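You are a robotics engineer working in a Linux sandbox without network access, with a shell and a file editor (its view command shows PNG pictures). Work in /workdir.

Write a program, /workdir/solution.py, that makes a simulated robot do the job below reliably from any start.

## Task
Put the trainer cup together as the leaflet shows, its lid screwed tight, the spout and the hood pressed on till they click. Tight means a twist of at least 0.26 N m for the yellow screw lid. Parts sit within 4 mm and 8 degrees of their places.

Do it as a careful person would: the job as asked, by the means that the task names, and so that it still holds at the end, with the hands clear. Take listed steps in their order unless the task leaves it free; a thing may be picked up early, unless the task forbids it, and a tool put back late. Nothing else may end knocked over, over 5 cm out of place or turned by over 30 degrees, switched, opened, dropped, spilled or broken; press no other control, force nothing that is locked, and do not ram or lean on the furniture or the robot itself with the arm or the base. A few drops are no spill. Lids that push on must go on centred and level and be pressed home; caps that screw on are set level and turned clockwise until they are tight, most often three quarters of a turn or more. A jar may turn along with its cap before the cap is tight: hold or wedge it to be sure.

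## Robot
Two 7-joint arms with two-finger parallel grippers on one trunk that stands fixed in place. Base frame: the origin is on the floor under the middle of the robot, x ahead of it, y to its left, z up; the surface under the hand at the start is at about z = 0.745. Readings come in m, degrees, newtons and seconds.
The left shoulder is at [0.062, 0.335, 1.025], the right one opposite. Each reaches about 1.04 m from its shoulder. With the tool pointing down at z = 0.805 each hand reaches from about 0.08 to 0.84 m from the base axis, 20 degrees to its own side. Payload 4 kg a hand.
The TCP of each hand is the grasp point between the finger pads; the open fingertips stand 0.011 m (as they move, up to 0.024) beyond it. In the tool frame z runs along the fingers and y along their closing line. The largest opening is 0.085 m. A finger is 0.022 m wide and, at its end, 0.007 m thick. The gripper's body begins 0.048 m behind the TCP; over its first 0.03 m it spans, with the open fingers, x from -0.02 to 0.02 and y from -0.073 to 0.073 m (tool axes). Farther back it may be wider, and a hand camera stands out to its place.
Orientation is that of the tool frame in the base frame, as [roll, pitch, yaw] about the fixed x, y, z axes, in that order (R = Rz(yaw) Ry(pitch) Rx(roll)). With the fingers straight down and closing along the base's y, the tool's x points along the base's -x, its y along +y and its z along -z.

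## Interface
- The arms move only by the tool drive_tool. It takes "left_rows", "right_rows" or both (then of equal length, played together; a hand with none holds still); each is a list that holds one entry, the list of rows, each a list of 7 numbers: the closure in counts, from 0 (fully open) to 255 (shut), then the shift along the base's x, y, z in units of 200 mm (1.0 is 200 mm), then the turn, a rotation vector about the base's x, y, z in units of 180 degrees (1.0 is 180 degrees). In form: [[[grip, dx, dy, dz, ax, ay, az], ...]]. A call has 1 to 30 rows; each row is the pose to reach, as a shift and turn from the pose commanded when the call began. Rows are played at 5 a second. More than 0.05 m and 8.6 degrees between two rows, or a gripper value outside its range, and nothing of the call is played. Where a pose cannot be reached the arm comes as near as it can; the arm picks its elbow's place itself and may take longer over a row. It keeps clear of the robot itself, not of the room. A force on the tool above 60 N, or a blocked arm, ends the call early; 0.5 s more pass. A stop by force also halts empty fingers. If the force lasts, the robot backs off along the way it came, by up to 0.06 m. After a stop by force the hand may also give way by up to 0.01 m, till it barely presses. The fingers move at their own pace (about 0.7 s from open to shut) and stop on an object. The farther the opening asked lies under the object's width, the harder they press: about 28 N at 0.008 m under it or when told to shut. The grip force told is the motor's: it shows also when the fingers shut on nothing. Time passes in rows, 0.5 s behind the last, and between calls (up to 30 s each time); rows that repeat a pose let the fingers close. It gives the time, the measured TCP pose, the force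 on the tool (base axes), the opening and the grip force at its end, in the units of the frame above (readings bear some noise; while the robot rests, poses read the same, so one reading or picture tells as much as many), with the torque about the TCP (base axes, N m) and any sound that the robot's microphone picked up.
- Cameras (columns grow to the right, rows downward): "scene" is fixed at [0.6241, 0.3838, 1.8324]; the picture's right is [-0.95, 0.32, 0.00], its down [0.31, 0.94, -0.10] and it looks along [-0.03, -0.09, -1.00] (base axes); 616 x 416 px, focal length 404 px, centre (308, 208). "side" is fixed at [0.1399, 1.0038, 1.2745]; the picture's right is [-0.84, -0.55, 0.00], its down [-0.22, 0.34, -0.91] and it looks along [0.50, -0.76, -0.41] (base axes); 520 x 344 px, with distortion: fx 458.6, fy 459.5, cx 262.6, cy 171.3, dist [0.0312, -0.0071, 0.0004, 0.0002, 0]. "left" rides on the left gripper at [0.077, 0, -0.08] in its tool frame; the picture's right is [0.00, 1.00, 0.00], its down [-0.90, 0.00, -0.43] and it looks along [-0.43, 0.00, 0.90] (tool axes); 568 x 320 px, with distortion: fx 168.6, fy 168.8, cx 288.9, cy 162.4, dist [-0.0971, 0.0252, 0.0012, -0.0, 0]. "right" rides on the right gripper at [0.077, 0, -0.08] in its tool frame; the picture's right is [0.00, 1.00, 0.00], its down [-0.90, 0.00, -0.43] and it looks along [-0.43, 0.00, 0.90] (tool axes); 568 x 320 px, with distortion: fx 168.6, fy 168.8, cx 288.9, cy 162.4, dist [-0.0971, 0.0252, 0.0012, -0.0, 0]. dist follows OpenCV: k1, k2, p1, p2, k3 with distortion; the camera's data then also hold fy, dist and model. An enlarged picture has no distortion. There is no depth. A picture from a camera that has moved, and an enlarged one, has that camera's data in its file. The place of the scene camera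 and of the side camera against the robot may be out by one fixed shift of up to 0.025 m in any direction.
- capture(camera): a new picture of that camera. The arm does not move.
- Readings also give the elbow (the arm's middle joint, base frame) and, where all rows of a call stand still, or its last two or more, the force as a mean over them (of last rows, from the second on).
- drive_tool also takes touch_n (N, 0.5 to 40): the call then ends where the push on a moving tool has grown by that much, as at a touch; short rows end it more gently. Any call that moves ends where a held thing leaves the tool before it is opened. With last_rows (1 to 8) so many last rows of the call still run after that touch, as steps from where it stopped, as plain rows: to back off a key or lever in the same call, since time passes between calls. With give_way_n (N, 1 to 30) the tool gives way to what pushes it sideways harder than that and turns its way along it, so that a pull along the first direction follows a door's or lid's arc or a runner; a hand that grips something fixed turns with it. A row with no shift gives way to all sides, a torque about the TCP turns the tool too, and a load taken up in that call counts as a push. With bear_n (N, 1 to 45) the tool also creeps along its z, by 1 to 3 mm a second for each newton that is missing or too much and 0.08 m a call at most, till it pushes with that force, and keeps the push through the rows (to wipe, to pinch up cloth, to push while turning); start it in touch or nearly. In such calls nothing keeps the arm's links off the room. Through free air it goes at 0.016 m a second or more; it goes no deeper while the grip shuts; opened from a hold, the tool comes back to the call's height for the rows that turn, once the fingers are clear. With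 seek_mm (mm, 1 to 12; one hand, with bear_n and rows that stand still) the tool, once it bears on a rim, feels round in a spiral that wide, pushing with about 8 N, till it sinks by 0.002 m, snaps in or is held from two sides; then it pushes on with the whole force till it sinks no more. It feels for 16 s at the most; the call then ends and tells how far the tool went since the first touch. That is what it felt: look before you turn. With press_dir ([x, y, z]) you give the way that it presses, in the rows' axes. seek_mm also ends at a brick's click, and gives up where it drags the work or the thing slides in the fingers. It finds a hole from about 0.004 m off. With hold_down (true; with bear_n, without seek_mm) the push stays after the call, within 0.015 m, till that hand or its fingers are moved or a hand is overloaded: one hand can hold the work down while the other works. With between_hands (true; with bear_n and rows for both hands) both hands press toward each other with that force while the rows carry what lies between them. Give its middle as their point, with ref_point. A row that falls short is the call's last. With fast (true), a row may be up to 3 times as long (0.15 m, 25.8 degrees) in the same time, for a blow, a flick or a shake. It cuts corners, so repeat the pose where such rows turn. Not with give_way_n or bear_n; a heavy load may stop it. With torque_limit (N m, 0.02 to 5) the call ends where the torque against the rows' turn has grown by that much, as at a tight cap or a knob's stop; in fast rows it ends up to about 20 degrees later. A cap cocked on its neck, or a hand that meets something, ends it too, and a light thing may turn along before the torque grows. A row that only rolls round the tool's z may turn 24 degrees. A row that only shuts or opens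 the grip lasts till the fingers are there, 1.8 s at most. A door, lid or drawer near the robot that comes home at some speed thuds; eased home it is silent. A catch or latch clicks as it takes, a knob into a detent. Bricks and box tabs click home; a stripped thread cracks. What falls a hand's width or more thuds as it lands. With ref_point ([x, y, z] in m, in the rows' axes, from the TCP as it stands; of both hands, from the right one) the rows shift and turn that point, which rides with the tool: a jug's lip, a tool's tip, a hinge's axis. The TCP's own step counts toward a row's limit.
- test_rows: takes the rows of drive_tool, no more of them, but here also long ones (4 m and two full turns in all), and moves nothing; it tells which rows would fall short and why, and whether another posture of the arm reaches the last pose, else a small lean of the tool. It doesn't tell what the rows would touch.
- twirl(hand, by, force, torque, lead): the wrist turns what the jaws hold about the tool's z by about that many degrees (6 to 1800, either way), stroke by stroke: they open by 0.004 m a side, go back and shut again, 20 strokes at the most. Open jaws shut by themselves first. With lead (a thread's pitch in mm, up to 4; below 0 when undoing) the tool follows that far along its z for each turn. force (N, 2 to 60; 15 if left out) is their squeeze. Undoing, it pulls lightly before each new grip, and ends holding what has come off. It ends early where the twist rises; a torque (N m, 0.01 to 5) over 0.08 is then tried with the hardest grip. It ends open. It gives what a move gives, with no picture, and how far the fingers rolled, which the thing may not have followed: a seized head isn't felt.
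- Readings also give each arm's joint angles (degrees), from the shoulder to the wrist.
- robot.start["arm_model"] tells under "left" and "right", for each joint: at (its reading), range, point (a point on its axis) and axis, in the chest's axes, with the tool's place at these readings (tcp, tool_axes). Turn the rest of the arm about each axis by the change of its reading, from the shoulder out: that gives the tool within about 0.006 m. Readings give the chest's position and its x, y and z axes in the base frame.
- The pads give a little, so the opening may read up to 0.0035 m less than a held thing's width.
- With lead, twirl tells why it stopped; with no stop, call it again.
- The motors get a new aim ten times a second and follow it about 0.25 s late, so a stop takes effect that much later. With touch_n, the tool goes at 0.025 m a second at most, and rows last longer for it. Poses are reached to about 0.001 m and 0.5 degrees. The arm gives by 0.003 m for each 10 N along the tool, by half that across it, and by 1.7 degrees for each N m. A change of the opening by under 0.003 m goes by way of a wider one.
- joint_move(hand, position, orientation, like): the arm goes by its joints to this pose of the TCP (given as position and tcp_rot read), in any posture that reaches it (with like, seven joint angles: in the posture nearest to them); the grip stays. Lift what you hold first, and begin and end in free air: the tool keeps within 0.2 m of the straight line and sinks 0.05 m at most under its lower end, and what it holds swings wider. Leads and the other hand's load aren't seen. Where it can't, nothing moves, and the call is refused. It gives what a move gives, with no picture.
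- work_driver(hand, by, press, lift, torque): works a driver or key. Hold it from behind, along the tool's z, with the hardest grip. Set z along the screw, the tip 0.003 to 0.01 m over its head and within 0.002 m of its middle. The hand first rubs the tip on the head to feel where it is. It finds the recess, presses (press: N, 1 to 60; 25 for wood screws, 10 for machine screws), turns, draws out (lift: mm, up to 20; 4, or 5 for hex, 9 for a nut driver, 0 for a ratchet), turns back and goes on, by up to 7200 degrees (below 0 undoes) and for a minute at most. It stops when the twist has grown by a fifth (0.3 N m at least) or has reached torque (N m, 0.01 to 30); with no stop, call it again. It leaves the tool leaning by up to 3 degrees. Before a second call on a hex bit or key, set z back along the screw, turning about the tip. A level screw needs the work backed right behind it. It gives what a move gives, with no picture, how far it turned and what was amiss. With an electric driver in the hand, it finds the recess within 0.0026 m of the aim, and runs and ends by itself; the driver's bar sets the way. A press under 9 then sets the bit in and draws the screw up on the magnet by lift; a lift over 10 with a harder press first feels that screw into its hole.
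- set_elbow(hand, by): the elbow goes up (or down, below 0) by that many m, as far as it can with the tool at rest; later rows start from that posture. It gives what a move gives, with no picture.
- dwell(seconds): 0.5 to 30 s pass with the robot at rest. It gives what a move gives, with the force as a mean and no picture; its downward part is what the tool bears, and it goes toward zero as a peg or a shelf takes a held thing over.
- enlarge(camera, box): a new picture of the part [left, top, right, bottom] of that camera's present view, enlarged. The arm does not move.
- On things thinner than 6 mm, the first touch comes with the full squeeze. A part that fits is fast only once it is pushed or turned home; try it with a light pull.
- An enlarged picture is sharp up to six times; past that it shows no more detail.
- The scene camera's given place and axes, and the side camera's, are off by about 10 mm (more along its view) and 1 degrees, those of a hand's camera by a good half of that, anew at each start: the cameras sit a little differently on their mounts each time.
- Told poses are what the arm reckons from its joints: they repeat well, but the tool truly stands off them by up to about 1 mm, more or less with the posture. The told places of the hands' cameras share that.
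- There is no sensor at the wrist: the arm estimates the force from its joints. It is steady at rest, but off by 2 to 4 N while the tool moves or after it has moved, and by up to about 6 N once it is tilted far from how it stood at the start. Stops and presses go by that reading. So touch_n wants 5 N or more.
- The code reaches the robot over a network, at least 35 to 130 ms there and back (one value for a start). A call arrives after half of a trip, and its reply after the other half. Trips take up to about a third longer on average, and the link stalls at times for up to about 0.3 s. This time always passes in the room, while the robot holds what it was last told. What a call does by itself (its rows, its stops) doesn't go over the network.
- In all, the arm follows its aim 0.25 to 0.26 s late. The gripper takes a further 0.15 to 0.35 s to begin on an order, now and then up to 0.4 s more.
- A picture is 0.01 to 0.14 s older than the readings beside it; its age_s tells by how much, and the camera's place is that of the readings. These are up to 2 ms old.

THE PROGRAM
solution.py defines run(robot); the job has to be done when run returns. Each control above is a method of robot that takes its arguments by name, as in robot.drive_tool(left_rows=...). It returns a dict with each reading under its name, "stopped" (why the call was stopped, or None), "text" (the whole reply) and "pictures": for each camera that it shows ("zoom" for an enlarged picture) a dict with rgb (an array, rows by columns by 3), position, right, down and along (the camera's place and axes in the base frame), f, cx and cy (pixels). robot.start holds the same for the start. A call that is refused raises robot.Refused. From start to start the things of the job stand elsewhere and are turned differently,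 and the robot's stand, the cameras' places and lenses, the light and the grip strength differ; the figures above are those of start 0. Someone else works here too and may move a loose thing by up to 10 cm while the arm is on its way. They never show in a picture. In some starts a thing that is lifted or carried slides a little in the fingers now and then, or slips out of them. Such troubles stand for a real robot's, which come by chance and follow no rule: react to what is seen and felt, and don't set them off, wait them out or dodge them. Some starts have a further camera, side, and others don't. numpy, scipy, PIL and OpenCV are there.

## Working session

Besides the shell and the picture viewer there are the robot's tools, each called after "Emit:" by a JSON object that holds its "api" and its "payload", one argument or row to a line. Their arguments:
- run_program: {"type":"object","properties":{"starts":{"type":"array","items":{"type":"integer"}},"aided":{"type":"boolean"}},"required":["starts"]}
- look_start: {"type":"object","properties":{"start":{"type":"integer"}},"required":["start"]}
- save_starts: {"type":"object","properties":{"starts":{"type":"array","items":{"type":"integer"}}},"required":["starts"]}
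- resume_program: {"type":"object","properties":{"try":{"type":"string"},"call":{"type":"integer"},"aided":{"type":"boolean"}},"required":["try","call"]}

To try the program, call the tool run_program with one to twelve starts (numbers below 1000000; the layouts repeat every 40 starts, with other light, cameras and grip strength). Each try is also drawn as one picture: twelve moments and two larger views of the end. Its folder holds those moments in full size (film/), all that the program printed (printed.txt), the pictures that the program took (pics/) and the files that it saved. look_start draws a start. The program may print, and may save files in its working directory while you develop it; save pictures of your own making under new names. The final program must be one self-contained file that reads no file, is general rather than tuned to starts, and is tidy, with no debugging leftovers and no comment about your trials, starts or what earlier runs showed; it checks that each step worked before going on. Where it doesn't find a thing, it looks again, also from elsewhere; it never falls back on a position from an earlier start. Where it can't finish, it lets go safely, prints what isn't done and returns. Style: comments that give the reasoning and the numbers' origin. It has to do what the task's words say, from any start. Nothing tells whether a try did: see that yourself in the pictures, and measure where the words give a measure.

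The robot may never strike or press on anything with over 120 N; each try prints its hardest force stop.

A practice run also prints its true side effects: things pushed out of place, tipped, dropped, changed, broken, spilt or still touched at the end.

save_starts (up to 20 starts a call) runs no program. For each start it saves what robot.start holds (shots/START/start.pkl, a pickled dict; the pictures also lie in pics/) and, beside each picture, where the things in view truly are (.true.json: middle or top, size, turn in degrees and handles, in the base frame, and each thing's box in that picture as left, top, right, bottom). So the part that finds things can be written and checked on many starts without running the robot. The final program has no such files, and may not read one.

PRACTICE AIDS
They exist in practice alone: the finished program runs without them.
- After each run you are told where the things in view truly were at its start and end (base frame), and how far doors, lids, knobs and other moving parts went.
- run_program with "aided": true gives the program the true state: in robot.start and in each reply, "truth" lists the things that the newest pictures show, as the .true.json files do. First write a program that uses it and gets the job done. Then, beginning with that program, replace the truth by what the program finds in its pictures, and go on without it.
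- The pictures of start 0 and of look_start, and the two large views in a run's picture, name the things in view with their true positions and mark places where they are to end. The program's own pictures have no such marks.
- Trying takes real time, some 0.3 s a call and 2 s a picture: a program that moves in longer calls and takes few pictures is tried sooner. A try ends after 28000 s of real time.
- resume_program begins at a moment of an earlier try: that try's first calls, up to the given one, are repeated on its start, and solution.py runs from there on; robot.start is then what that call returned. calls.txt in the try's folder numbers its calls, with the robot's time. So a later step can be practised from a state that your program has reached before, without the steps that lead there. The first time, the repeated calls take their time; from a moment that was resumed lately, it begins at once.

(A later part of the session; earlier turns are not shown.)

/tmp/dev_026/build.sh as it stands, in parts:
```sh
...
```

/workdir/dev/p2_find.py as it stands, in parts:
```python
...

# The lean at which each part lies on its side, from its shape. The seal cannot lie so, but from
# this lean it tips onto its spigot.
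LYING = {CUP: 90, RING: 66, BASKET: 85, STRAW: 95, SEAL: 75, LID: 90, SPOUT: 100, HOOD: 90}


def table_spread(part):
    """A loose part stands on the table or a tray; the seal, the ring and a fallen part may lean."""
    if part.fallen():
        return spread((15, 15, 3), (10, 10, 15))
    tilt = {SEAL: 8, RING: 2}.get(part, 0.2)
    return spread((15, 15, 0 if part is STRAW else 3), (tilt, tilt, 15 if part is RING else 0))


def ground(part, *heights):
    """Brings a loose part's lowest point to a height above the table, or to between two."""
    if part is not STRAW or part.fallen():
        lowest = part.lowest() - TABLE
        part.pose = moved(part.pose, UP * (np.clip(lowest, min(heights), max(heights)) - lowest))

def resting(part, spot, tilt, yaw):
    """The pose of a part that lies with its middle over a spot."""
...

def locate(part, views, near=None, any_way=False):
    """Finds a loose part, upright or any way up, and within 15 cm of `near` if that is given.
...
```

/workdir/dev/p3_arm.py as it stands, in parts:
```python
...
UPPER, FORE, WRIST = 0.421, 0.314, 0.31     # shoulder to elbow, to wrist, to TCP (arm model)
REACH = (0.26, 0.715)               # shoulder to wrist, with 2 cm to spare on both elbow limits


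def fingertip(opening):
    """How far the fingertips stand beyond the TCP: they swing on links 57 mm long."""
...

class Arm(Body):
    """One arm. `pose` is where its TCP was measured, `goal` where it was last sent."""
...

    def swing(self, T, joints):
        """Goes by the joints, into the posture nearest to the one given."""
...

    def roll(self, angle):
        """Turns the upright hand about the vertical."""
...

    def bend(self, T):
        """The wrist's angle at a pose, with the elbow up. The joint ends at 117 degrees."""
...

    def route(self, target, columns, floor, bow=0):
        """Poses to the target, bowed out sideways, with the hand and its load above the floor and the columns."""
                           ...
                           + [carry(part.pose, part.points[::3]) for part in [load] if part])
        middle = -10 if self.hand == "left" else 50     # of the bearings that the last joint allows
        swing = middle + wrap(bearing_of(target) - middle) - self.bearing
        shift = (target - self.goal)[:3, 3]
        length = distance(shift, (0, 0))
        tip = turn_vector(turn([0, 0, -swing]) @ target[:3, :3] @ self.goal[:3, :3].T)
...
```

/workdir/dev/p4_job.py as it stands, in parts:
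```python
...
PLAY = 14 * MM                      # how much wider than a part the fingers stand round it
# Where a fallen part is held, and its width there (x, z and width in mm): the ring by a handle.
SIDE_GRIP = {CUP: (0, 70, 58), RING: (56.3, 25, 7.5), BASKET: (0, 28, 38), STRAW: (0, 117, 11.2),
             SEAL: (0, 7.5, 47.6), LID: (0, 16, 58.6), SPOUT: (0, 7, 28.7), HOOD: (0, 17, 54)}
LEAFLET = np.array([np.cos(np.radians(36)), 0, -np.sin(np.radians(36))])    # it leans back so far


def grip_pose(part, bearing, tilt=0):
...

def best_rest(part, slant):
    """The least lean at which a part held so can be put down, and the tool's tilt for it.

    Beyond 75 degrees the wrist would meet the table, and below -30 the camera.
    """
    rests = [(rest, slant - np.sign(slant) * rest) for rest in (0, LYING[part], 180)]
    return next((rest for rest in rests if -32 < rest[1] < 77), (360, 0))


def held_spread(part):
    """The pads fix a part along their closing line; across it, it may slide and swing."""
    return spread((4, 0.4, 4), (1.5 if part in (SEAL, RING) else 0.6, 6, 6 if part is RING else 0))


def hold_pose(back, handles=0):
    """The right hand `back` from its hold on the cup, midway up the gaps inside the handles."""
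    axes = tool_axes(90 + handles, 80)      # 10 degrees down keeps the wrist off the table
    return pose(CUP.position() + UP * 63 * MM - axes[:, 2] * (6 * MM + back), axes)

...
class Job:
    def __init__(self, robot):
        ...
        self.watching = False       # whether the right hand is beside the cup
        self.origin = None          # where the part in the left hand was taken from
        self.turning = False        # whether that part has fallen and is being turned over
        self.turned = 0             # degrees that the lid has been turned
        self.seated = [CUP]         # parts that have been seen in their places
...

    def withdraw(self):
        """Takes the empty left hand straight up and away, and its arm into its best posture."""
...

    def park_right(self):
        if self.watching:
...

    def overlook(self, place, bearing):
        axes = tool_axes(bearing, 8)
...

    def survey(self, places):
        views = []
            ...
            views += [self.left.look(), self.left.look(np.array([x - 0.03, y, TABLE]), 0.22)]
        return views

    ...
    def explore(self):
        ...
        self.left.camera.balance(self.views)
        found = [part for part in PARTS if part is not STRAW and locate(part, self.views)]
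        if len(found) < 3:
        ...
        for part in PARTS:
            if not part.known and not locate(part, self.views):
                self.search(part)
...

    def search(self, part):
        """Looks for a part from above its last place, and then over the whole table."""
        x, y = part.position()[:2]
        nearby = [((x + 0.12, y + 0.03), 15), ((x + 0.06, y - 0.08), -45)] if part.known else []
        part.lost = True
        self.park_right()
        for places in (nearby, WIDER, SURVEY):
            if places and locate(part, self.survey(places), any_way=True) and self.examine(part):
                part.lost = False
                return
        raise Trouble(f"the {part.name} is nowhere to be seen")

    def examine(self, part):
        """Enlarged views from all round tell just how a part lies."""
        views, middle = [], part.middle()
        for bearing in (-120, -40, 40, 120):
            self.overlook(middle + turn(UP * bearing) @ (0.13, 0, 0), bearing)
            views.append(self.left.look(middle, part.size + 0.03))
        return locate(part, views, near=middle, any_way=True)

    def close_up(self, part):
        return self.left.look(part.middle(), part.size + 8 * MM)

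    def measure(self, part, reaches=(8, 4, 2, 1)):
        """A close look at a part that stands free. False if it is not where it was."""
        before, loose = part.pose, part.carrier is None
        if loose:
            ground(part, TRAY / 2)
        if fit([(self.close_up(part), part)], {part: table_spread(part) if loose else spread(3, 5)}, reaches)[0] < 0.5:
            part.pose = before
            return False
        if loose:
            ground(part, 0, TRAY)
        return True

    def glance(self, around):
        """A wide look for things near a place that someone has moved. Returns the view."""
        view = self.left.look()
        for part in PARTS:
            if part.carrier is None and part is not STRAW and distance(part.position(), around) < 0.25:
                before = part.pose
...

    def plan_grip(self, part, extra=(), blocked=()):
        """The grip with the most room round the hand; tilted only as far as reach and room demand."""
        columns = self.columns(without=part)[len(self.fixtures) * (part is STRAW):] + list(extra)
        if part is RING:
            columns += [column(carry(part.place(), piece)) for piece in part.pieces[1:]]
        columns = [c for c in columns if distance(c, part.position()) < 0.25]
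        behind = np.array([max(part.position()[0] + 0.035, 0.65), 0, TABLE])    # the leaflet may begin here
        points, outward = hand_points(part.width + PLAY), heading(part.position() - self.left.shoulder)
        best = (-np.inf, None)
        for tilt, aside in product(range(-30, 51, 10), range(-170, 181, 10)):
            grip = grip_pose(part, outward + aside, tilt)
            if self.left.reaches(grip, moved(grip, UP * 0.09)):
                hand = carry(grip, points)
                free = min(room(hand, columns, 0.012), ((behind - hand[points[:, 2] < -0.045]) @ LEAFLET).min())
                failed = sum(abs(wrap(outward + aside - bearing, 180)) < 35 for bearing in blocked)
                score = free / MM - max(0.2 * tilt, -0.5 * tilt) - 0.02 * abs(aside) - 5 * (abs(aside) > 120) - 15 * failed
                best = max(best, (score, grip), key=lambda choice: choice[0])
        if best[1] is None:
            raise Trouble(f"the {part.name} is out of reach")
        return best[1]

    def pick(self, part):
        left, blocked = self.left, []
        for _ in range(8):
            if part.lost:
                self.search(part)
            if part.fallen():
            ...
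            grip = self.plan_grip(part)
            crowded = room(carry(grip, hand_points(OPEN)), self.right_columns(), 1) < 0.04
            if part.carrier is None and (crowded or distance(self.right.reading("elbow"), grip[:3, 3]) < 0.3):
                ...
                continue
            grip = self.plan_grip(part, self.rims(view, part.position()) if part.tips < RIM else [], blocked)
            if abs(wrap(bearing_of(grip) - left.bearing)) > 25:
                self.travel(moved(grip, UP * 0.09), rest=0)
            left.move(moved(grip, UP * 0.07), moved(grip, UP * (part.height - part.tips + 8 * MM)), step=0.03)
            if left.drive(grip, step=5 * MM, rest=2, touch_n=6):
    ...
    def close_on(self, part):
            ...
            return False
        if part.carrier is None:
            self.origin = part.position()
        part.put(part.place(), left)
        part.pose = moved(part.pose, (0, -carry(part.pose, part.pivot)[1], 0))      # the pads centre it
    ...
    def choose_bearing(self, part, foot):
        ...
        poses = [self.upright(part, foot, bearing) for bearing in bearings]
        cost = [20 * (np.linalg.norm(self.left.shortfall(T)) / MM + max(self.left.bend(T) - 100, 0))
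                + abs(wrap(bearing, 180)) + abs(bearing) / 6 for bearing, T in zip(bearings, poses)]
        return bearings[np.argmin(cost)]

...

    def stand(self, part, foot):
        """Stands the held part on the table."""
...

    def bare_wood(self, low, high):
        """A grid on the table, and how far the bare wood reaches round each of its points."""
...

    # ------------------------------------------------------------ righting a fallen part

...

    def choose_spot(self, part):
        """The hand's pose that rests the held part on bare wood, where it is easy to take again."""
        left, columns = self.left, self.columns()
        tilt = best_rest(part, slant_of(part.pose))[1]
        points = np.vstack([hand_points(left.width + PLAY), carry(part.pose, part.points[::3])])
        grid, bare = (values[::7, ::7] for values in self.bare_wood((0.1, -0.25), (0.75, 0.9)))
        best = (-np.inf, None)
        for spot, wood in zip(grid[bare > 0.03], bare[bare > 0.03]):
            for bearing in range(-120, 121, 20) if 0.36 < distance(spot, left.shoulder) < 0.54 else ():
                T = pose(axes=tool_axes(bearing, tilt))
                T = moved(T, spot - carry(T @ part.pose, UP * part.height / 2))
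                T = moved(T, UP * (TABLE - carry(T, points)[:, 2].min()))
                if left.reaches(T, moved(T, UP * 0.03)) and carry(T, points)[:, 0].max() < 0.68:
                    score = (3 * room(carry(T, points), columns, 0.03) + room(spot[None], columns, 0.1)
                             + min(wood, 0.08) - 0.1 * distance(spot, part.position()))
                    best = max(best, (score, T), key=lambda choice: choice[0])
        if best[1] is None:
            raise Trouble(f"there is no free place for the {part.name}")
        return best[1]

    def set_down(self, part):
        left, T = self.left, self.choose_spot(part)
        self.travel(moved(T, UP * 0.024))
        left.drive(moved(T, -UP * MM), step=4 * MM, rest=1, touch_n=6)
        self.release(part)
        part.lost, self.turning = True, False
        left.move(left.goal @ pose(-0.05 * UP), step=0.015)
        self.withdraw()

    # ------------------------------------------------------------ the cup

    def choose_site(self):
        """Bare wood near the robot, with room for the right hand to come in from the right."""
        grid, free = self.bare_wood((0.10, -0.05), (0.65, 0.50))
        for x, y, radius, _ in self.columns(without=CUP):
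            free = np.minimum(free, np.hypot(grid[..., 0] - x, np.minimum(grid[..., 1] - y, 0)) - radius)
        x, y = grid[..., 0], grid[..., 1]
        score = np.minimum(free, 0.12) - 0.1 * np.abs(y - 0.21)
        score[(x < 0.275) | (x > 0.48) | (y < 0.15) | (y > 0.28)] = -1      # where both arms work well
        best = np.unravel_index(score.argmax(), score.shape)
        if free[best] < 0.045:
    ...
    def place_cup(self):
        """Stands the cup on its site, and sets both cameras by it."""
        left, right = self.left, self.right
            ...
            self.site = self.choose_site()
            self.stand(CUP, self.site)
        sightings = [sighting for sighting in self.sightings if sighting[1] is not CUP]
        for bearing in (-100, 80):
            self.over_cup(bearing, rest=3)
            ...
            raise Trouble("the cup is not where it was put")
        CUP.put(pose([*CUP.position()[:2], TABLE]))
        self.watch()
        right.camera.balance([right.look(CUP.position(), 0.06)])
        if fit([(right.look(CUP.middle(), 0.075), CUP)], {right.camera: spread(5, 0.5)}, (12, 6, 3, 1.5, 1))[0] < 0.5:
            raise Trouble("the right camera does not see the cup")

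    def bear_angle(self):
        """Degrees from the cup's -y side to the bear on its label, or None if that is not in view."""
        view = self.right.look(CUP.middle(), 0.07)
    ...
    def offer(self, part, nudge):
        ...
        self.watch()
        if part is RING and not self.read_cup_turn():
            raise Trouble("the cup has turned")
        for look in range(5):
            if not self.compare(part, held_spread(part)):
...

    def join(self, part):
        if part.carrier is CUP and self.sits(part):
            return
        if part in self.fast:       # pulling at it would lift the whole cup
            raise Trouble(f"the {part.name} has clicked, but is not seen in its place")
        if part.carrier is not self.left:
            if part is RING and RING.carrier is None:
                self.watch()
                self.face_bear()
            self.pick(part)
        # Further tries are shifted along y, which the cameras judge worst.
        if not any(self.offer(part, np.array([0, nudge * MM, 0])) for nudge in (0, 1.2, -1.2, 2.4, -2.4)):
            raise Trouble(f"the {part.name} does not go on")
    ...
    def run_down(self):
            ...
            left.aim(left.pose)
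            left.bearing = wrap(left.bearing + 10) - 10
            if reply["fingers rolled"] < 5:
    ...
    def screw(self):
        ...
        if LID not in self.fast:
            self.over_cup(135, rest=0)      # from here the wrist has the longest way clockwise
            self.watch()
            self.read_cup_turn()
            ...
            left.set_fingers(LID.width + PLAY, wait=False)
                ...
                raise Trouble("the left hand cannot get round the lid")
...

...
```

```bash
cd /workdir && cp -r dev dev_bak_2000 && python3 - <<'E'
import re
def edit(path, pairs):
    s=open(path).read()
    for a,b in pairs:
        assert s.count(a)==1,(path,s.count(a),a[:80])
        s=s.replace(a,b)
    open(path,'w').write(s)
def between(path,a,b):
    s=open(path).read(); i=s.index(a); return s[i:s.index(b,i)]

P2='dev/p2_find.py'
edit(P2,[
(between(P2,'# The lean at which','def resting'),'''# The lean at which each part lies on its side, from its shape.
LYING = {CUP: 90, RING: 66, BASKET: 85, STRAW: 95, SEAL: 90, LID: 90, SPOUT: 111, HOOD: 90}


def table_spread(part):
    """A loose part stands on the table or a tray; the seal and the ring may lean a little."""
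    tilt = {SEAL: 8, RING: 2}.get(part, 0.2)
    return spread((15, 15, 0 if part is STRAW else 3), (tilt, tilt, 15 if part is RING else 0))


def ground(part, *heights):
    """Brings a loose part's lowest point to a height above the table, or to between two."""
    lowest = part.lowest() - TABLE
    part.pose = moved(part.pose, UP * (np.clip(lowest, min(heights), max(heights)) - lowest))


'''),
(open(P2).read()[open(P2).read().index('def locate('):],'''def guesses(part, views, any_way=False):
    """Rough poses of a part on the table: upright, or any way up that it can rest."""
    if part is STRAW:
        return standing_straws(views) + [T for view in views if any_way for T in lying_straws(view)]
    tilts = {SEAL: (0, 180), SPOUT: (0, LYING[SPOUT])}.get(part, (0, LYING[part], 180)) if any_way else (0,)
    return [T for view in views for tilt in tilts for T in candidates(view, part, tilt)]


def locate(part, views, poses, any_way=False, carrier=None):
    """Gives a part the one of these poses that fits the views best. Returns its share, or 0.

    The leaflet's drawings have the parts' colours too, but neither their outlines nor, taken
    to stand on the table, the same place in different views.
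    """
    limits = spread((15, 15, 5), (10, 10, 15)) if any_way else table_spread(part)
    reaches = (12, 8, 4, 2, 1) if any_way else (4, 2, 1) if part is STRAW else (8, 4, 2)
    best = (0, part.pose, part.carrier)
    for T in poses:
        part.put(T, carrier)
        sightings = in_sight(views, part)
        if sightings:
            shares = fit(sightings, {part: limits}, reaches)
            # Chance edges fit up to half of the straw's outline, so it needs several good views.
            enough = len(shares) >= 3 and np.mean(shares) > 0.54 if part is STRAW else max(shares) > 0.5
            share = np.mean(shares) - 0.03 * part.fallen()      # in doubt, it has stayed upright
            if enough and share > best[0]:
                if carrier is None:
                    ground(part, 0, RIM if any_way and part.fallen() else TRAY)
                best = (share, part.pose, carrier)
    share, part.pose, part.carrier = best
    part.known |= share > 0
    return share
''')])

P3='dev/p3_arm.py'
edit(P3,[
('''REACH = (0.26, 0.715)               # shoulder to wrist, with 2 cm to spare on both elbow limits
''','''REACH = (0.26, 0.715)               # shoulder to wrist, with 2 cm to spare on both elbow limits
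BENDS = np.array([100, 105, 160])   # degrees that the wrist's three joints take with ease
TRUNK = 0.27                        # the wrist keeps this far from the robot's axis
'''),
('''class Arm(Body):''','''def joint_angles(axes):
    """Angles about z, y and z that make up a rotation, with the first of them near zero."""
    a, b, c = Rotation.from_matrix(axes).as_euler("ZYZ", degrees=True)
    return [a, b, c] if abs(a) < 100 else [wrap(a + 180), -b, wrap(c + 180)]


class Arm(Body):'''),
(between(P3,'    def swing(self','    def roll('),'''    def unwound(self, T):
        """A pose's bearing within the last joint's range, whose middle lies straight out from the shoulder."""
        middle = heading(T[:3, 3] - self.shoulder)
        return middle + wrap(bearing_of(T) - middle)

    def swing(self, T, joints):
        """Goes by the joints, high above the table, into the posture nearest to the one given."""
        order = dict(hand=self.hand, position=T[:3, 3].tolist(), like=[float(angle) for angle in joints],
                     orientation=Rotation.from_matrix(T[:3, :3]).as_euler("xyz", degrees=True).tolist())
        try:
            reply = self.call("joint_move", **order)
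        except self.robot.Refused:          # too much for one move: the tool goes ahead by itself
            self.drive(*self.route(T, [], TABLE + 0.18))
            reply = self.call("joint_move", **order)
        self.bearing = self.unwound(T)
        self.aim(self.pose)
        if reply["stopped"]:
            raise Trouble(f"the {self.hand} arm was {reply['stopped']}")

'''),
(between(P3,'    def bend(self','    def route('),'''    def posture(self, T, swivel=0):
        """The joint angles for a pose, with the elbow up or swung to the left by `swivel` degrees."""
        arm = carry(T, -WRIST * UP) - self.shoulder
        way, span = arm / np.linalg.norm(arm), np.clip(np.linalg.norm(arm), *REACH)
        polar, raised, elbow = np.degrees(np.arccos([way[2], (span ** 2 + UPPER ** 2 - FORE ** 2) / (2 * span * UPPER),
                                                     (span ** 2 - UPPER ** 2 - FORE ** 2) / (2 * UPPER * FORE)]))
        upper = turn(-way * swivel) @ turn(UP * heading(arm)) @ turn([0, polar - raised + 1e-3, 0])
        wrist = (upper @ turn([0, elbow, 0])).T @ T[:3, :3] @ turn(UP * 180)
        return np.r_[np.multiply(joint_angles(upper), (-1, 1, 1)), elbow, joint_angles(wrist)]

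    def strain(self, T, swivel=0):
        """By how many mm and degrees a pose lies beyond the arm's easy reach."""
        lengths = np.linalg.norm(self.shortfall(T)) + max(TRUNK - distance(carry(T, -WRIST * UP), (0, 0)), 0)
        return lengths / MM + np.maximum(np.abs(self.posture(T, swivel)[4:]) - BENDS, 0).sum()

    def reaches(self, *poses, swivel=0):
        return not any(self.strain(T, swivel) for T in poses)

    def swivel_for(self, *poses):
        """The elbow's place that reaches all the poses with the wrist least twisted, or None."""
        swivels = [swivel for swivel in (0, 25, 50, 75, -25) if self.reaches(*poses, swivel=swivel)]
        return min(swivels, key=lambda swivel: abs(self.posture(poses[0], swivel)[4]) + abs(swivel) / 2, default=None)

'''),
('''        middle = -10 if self.hand == "left" else 50     # of the bearings that the last joint allows
        swing = middle + wrap(bearing_of(target) - middle) - self.bearing
        shift = (target - self.goal)[:3, 3]
''','''        swing, shift = self.unwound(target) - self.bearing, (target - self.goal)[:3, 3]
'''),
])

P4='dev/p4_job.py'
edit(P4,[
(between(P4,'# Where a fallen part is held','LEAFLET ='),'''# Where a fallen part is held, and its width there (x, z and width in mm): the ring by a handle.
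SIDE_GRIP = {CUP: (0, 70, 58), RING: (56.3, 25, 7.5), BASKET: (0, 28, 38), STRAW: (0, 78, 11.2),
             SEAL: (0, 7.5, 47.6), LID: (0, 16, 58.6), SPOUT: (0, 7, 28.7), HOOD: (0, 17, 54)}
# From this lean a part surely drops onto its foot. It is well short of the part's tipping angle.
STEADY = {CUP: 0, RING: 0, BASKET: 0, STRAW: 0, SEAL: 75, LID: 30, SPOUT: 30, HOOD: 30}
'''),
(between(P4,'def best_rest','def held_spread'),'''def best_rest(part, slant):
    """The least lean at which a part held so comes to rest, and the tool's tilt for letting it go.

    Beyond 60 degrees the hand's body nears the table, and beyond -45 its camera.
    """
    for most in (60, 75):
        if -46 < slant < most + STEADY[part] + 1:
            return 0, min(slant, most)
    rests = [(rest, slant - np.sign(slant) * rest) for rest in (LYING[part], 180)]
    return next(rest for rest in rests if rest[0] == 180 or part is not SEAL and -46 < rest[1] < 76)


def overhead(T):
    """The pose at the height where the arm can swing freely."""
    return moved(T, UP * max(READY[0][2, 3] - T[2, 3], 0))


'''),
('''        self.origin = None          # where the part in the left hand was taken from
        self.turning = False        # whether that part has fallen and is being turned over
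''','''        self.cup_ready = False      # whether the cup stands on its site with its bear to the right
'''),
(between(P4,'    def withdraw(self','    def park_right'),'''    def rise(self):
        left = self.left
        left.aim(left.pose)
        high = overhead(left.goal)
        left.drive(moved(left.goal, UP * 0.02), step=0.01)
        left.drive(moved(high, left.shortfall(high)))

    def withdraw(self):
        """Takes the left hand straight up and away, and its arm into its best posture."""
        self.rise()
        self.left.swing(*READY)

    def swoop(self, T):
        """Comes down to a tilted pose from above, as only a move by the joints sets the elbow's place."""
        left, swivel = self.left, self.left.swivel_for(T, overhead(T))
        if swivel is None:
            raise Trouble("the left arm cannot get there")
        self.rise()
        left.swing(overhead(T), left.posture(overhead(T), swivel))
        left.move(T, step=0.03, rest=3)

'''),
(between(P4,'    def overlook(self','    def survey('),'''    def overlook(self, place, bearing, height=0.39):
        axes = tool_axes(bearing, 8)
        # Farther out stands the leaflet, and farther to the right the other hand.
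        lens = np.clip(place[0], 0.33, 0.72), max(place[1], -0.13), TABLE + height
        self.travel(pose(lens - axes @ self.left.mount[:3, 3], axes), rest=3)

'''),
('if part is not STRAW and locate(part, self.views)]','if part is not STRAW and locate(part, self.views, guesses(part, self.views))]'),
('if not part.known and not locate(part, self.views):','if not part.known and not locate(part, self.views, guesses(part, self.views)):'),
(between(P4,'    def search(self','    def close_up('),'''    def search(self, part):
        """Looks for a part near its last place, on the cup, and then over the whole table."""
        x, y = part.position()[:2]
        nearby = [((x + 0.12, y + 0.03), 15), ((x + 0.06, y - 0.08), -45)]
        last, part.lost = part.place(), True
        self.park_right()
        self.left.set_fingers(OPEN, wait=False)
        for places in [nearby] * part.known + [WIDER, SURVEY]:
            views = self.survey(places)
            poses = guesses(part, views, any_way=True)
            for _ in range(2):
                if part.lost and locate(part, views, poses, any_way=True):
                    poses = [T for T in poses if distance(T[:3, 3], part.position()) > 0.03]
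                    self.examine(part, part.middle())
            if part.lost and places is nearby and part is not CUP and self.site is not None:
                self.examine(part, self.seat(part) + UP * part.height / 2, self.perches(part, last))
            if not part.lost:
                return self.withdraw()
        part.put(last)
        raise Trouble(f"the {part.name} is nowhere to be seen")

    def perches(self, part, last):
        """Poses in which a part may have dropped onto the cup: into its seat, or cocked above it."""
        seated = pose(self.seat(part), turn(righting(last)) @ last[:3, :3])
        lift, tilts = (0.047, (6, 15)) if part is STRAW else (0.008, (12, 30))      # the straw on the basket's floor
        return [seated] + [moved(seated, UP * lift, turn(UP * side) @ (tilt, 0, 0), carry(seated, UP * min(part.tips, 0.05)))
                           for tilt in tilts for side in range(0, 360, 60)]

    def examine(self, part, middle, perches=()):
        """Enlarged, slanting views from four sides tell just how a lost part lies, if it is there."""
        views = []
        for aside in ((0.06, -0.22, 0), (0.18, 0, 0), (0.06, 0.22, 0), (-0.07, 0.03, 0)):
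            self.overlook(middle + aside, 0, 0.32)
            views.append(self.left.look(middle, part.size + 0.04))
        poses = perches or [T for T in guesses(part, views, any_way=True) if distance(T[:3, 3], middle) < part.size + 0.05]
        part.lost = locate(part, views, poses, any_way=True, carrier=CUP if perches else None) < 0.5

'''),
('''        before, loose = part.pose, part.carrier is None
        if loose:
            ground(part, TRAY / 2)
''','''        before, loose = part.pose, part.carrier is None
        if loose and part is not STRAW:
            ground(part, TRAY / 2)
'''),
(between(P4,'''            if part.carrier is None and part is not STRAW and distance''','        return view'),'''            if part.carrier is None and part is not STRAW and not part.lost and distance(part.position(), around) < 0.25:
                before = part.pose
                poses = [T for T in guesses(part, [view]) if distance(T[:3, 3], before[:3, 3]) < 0.15]
                if locate(part, [view], poses) and distance(part.position(), before[:3, 3]) < 0.012:
                    part.pose = before
'''),
(between(P4,'    def plan_grip(self','            crowded = '),'''    def plan_grip(self, part, extra=(), blocked=()):
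        """The grip with the most room round the hand, tilted only as far as reach and room demand; or None."""
        columns = self.columns(without=part)[len(self.fixtures) * (part is STRAW):] + list(extra)
        if part is RING:
            columns += [column(carry(part.place(), piece)) for piece in part.pieces[1:]]
        columns = [c for c in columns if distance(c, part.position()) < 0.25]
        cup = [column(carry(p.place(), piece)) for p in stack() if p is not part for piece in p.pieces]
        behind = np.array([max(part.position()[0] + 0.035, 0.65), 0, TABLE])    # the leaflet may begin here
        points, outward = hand_points(part.width + PLAY), heading(part.position() - self.left.shoulder)
        best = (-np.inf, None)
        for tilt, aside in product(range(-30, 51, 10), range(-150, 151, 10)):
            grip = grip_pose(part, outward + aside, tilt)
            hand = carry(grip, points)
            if room(hand, cup, 1) > -2 * MM and self.left.reaches(grip, moved(grip, UP * 0.09)):
                free = min(room(hand, columns, 0.012), ((behind - hand[points[:, 2] < -0.045]) @ LEAFLET).min())
                failed = sum(abs(wrap(outward + aside - bearing, 180)) < 35 for bearing in blocked)
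                score = free / MM - max(0.2 * tilt, -0.5 * tilt) - 0.02 * abs(aside) - 5 * (abs(aside) > 120) - 15 * failed
                best = max(best, (score, grip), key=lambda choice: choice[0])
        return best[1]

    def pick(self, part):
        left, blocked = self.left, []
        for _ in range(8):
            self.stand_up(part)
            grip = self.plan_grip(part)
'''),
('''            grip = self.plan_grip(part, self.rims(view, part.position()) if part.tips < RIM else [], blocked)
''','''            grip = self.plan_grip(part, self.rims(view, part.position()) if part.tips < RIM else [], blocked)
            if grip is None:
                continue
'''),
('''        if part.carrier is None:
            self.origin = part.position()
''',''),
('''        cost = [20 * (np.linalg.norm(self.left.shortfall(T)) / MM + max(self.left.bend(T) - 100, 0))
                + abs(wrap(bearing, 180)) + abs(bearing) / 6 for bearing, T in zip(bearings, poses)]
''','''        cost = [20 * self.left.strain(T) + abs(wrap(bearing, 180)) + abs(bearing) / 6 for bearing, T in zip(bearings, poses)]
'''),
(between(P4,'    def stand(self','    def bare_wood'),''),
(between(P4,'    # ------------------------------------------------------------ righting a fallen part','    # ------------------------------------------------------------ the cup'),'''    def choose_spot(self, part):
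        """The hand's pose that rests the held part on bare wood, where it is easy to take again."""
        left, columns = self.left, self.columns()
        if self.site is not None:       # the cup's site and the right hand's way to it stay free
            columns += [[self.site[0], self.site[1] - back, 0.06, TABLE + 0.01] for back in np.arange(0, 0.5, 0.05)]
        tilt = best_rest(part, slant_of(part.pose))[1]
        points = np.vstack([hand_points(left.width + PLAY), carry(part.pose, part.points[::3])])
        grid, bare = (values[::7, ::7] for values in self.bare_wood((0.1, -0.25), (0.7, 0.9)))
        choices = []
        for (spot, wood), bearing in product(zip(grid[bare > 0.03], bare[bare > 0.03]), range(-120, 121, 20)):
            if 0.3 < distance(spot, left.shoulder) < 0.56:
                T = pose(axes=tool_axes(bearing, tilt))
                T = moved(T, spot - carry(T @ part.pose, UP * part.height / 2))
                T = moved(T, UP * (TABLE - carry(T, points)[:, 2].min()))
                free = room(np.vstack([carry(T, points), carry(T @ pose(-0.05 * UP), points)]), columns, 0.03)
                if free > 0.005 and carry(T, points)[:, 0].max() < 0.68:
                    choices.append((3 * free + room(spot[None], columns, 0.1) + min(wood, 0.08)
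                                    - 0.1 * distance(spot, part.position()), T))
        for _, T in sorted(choices, key=lambda choice: -choice[0]):
            if left.swivel_for(T, moved(T, UP * 0.024), overhead(T)) is not None:
                return T
        raise Trouble(f"there is no free place for the {part.name}")

    def set_down(self, part):
        """Puts the held part down on a free spot, as nearly upright as its hold allows."""
        left, T = self.left, self.choose_spot(part)
        self.swoop(moved(T, UP * 0.024))
        left.drive(moved(T, -UP * MM), step=4 * MM, rest=1, touch_n=6)
        self.release(part)
        left.move(left.goal @ pose(-0.05 * UP), step=0.015)
        self.withdraw()

    # ------------------------------------------------------------ righting a fallen part

    def plan_side_grip(self, part, failed):
        """The TCP's pose in a fallen part's frame: with room, and turning it as far up as can be."""
        x, z, width = np.multiply(SIDE_GRIP[part], MM)
        columns = [c for c in self.columns(without=part) if distance(c, part.position()) < 0.4]
        points, shut, floor = hand_points(width + PLAY), hand_points(width), part.lowest() + 0.5 * MM
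        rolls, sides = ((90, -90), (x, -x)) if part is RING else (range(0, 360, 10), (0,))
        # Where on the pads it is held (mm along the tool's x, and from their end): flat things near a corner.
        holds = [(0, 8), (0, 4)] + [(7, 3.5), (-7, 3.5)] * (part in (SEAL, SPOUT))
        choices = []
        for side, roll, slant, (across, depth) in product(sides, rolls, range(-135, 181, 15), holds):
            axes = tool_axes(roll, slant)
            grip = pose((side, 0, z) - axes @ (across * MM, 0, fingertip(width) - depth * MM), axes)
            T = part.place() @ grip
            if T[2, 2] < -0.6 and abs(T[2, 1]) < 0.4 and carry(T, shut)[:, 2].min() > floor:
                free = room(np.vstack([carry(T, points), carry(T @ pose(-0.09 * UP), points)]), columns, 0.008)
                rest, tilt = best_rest(part, slant)
                again = sum(np.linalg.norm(turn_vector(T[:3, :3] @ other[:3, :3].T)) < 20 for other in failed)
                awkward = (abs(tilt) + 180 - lean(T)) / 20 + 0.3 * max(tilt - 60, 0) + 20 * abs(T[2, 1])
                if free > 0:
                    choices.append((free / MM + depth / 2 - rest / 5 - awkward - 12 * again, grip))
        for _, grip in sorted(choices, key=lambda choice: -choice[0]):
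            T = part.place() @ grip
            if self.left.swivel_for(T, T @ pose(-0.09 * UP), overhead(T @ pose(-0.09 * UP))) is not None:
                return grip
        raise Trouble(f"there is no room to take the {part.name}")

    def turn_over(self, part, failed):
        """Takes a part from its side and puts it down further up. It has to be found again then."""
        left, width = self.left, SIDE_GRIP[part][2] * MM
        grip = self.plan_side_grip(part, failed)
        left.set_fingers(width + PLAY, wait=False)
        self.swoop(part.place() @ grip @ pose(-0.09 * UP))
        part.lost = True
        if fit([(self.close_up(part), part)], {part: spread((6, 6, 0), (0, 0, 3))})[0] < 0.4:
            return self.withdraw()
        left.aim(left.pose)
        left.move(part.place() @ grip @ pose(-0.06 * UP), step=0.02)
        left.drive(part.place() @ grip, step=5 * MM, rest=2, touch_n=6)
        if left.grasp(width):
            part.put(part.place(), left)
            return self.set_down(part)
        failed.append(part.place() @ grip)
        left.set_fingers(width + PLAY)
        left.move(left.goal @ pose(-0.05 * UP), step=0.02)
        self.withdraw()

    def stand_up(self, part):
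        """Finds a part that is lost, and rights it or moves it till it can be taken from above."""
        failed = []
        for _ in range(7):
            if part.lost:
                self.search(part)
            if not part.fallen() and self.plan_grip(part) is not None:
                return
            self.park_right()
            if part is RING and RING.carrier is None and distance(RING.middle(), CUP.position()) < 0.1:
                self.cup_ready = False      # the bare cup is the easier one to take away
                self.pick(CUP)
                self.set_down(CUP)
                RING.lost = True
            else:
                self.turn_over(part, failed)
        raise Trouble(f"the {part.name} could not be stood up")

'''),
('''        """Stands the cup on its site, and sets both cameras by it."""''','''        """Stands the cup on its site, sets both cameras by it, and turns its bear to the right."""'''),
('''            self.stand(CUP, self.site)
''','''            bearing = self.choose_bearing(CUP, self.site)
            self.travel(self.upright(CUP, self.site + UP * 0.024, bearing))
            left.drive(self.upright(CUP, self.site - UP * 0.015, bearing), step=4 * MM, touch_n=6)
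            self.release(CUP)
'''),
('''        sightings = [sighting for sighting in self.sightings if sighting[1] is not CUP]
''','''        CUP.put(pose([*CUP.position()[:2], TABLE]))
        sightings = [sighting for sighting in self.sightings if sighting[1] is not CUP]
'''),
('''            raise Trouble("the right camera does not see the cup")
''','''            raise Trouble("the right camera does not see the cup")
        self.face_bear()
        self.cup_ready = True
'''),
('''        if part is RING and not self.read_cup_turn():
            raise''','''        if part is RING and not self.read_cup_turn():
            self.cup_ready = False
            raise'''),
(between(P4,'    def join(self','        # Further tries'),'''    def join(self, part):
        if part.lost:
            self.stand_up(part)
        if part.carrier is CUP and self.sits(part):
            return
        if part in self.fast:       # pulling at it would lift the whole cup
            raise Trouble(f"the {part.name} has clicked, but is not seen in its place")
        if not self.cup_ready:
            self.place_cup()
        if part.carrier is not self.left:
            self.pick(part)
'''),
(between(P4,'        if part and not left.holds():','    def steps('),'''        if part and not left.holds():           # it has slipped out
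            part.put(pose([*part.position()[:2], TABLE], part.place()[:3, :3]))
            part.lost = True
        elif part in self.fast:
            self.release(part, CUP)
        elif not part and left.reading("opening") > left.asked() + 3 * MM:
            left.set_fingers(left.reading("opening") + PLAY)
        self.let_cup_go()
        self.withdraw()
        self.park_right()
        if left.load() and (let_go or part.lost or part is RING and not self.cup_ready):
            self.set_down(part)
        if self.cup_ready and not left.load():
            self.find_cup()

'''),
('self.recover(let_go=attempt > 1 and self.left.load() is not STRAW)','self.recover(let_go=attempt > 1)'),
('''            self.over_cup(135, rest=0)      # from here the wrist has the longest way clockwise
''','''            bearing = heading(CUP.position() - left.shoulder) + BENDS[2]    # the wrist's longest way clockwise
            self.over_cup(bearing, rest=0)
'''),
('grip_pose(LID, 135)','grip_pose(LID, bearing)'),
('left.bearing = wrap(left.bearing + 10) - 10','left.bearing = left.unwound(left.pose)'),
])
E
grep -n "self.sightings" dev/p4_job.py; cat > /tmp/ik.py <<'E'
import sys; sys.path.insert(0,'/workdir/dev')
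from t_find import *
S=load('p1_vision.py','p2_find.py','p3_arm.py','p4_job.py')
class R: start=pickle.load(open('/workdir/shots/1/start.pkl','rb'))
J=S.Job(R); L=J.left; print(L.shoulder)
for T,sw in ((S.READY[0],0),(S.pose((0.43,0.377,0.99),S.tool_axes(-123,53)),45),(S.pose((0.43,0.377,0.99),S.tool_axes(-123,53)),75),(S.pose((0.494,0.345,0.778),S.tool_axes(-100,60)),50),(S.pose((0.332,0.194,1.0),S.tool_axes(30,49)),0),(S.pose((0.27,0.246,1.04),S.tool_axes(0,0)),0),(S.pose((0.7,0.2,.8),S.tool_axes(0,50)),0)):
    print(L.posture(T,sw).round(),L.strain(T,sw),L.swivel_for(T))
E
python3 /tmp/ik.py
```

```text
88:        self.sightings = []         # the parts in it
184:        self.sightings = [sighting for part in found for sighting in in_sight(self.views, part)]
185:        self.calibrate(self.sightings)
490:        sightings = [sighting for sighting in self.sightings if sighting[1] is not CUP]
[0.06 0.33 1.02]
[-9. 17.  0. 87. -0. 76. -1.] 0.0 0
[-53.  55. -56.  75.  -0. 101. 121.] 0.0 25
[-58.  70. -85.  75.  17. 104. 100.] 0.0 25
[-55.  78. -51.  80.   1.  70. 120.] 0.0 50
[  74.    8.   -0.  131.   52.   68. -137.] 119.42613384332093 None
[ 22. -10.   0. 116.  -0.  73. -22.] 0.0 0
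[ 18.  50.   0. 110. -27. -32.  11.] 0.0 -25
```

```bash
cd /workdir && ls && wc -l dev/p*.py && cat dev/build.sh
```

```text
__pycache__
dev
dev_bak_1730
dev_bak_2000
pics
runs
shots
solution.py
start0
  444 dev/p1_vision.py
  123 dev/p2_find.py
  274 dev/p3_arm.py
  807 dev/p4_job.py
 1648 total
#!/bin/bash
# build.sh | build.sh final | build.sh drop "PARTS expr" NEAR SEED
cd /workdir/dev
if [ "$1" = final ]; then cat p1_vision.py p2_find.py p3_arm.py p4_job.py > ../solution.py
else cat p1_vision.py p2_find.py p3_arm.py p4_job.py trace.py > ../solution.py; fi
if [ "$1" = drop ]; then sed -e "s/@PARTS@/$2/" -e "s/@NEAR@/$3/" -e "s/@SEED@/$4/" drop.py >> ../solution.py; fi
python3 -m py_compile ../solution.py && wc -l ../solution.py
```

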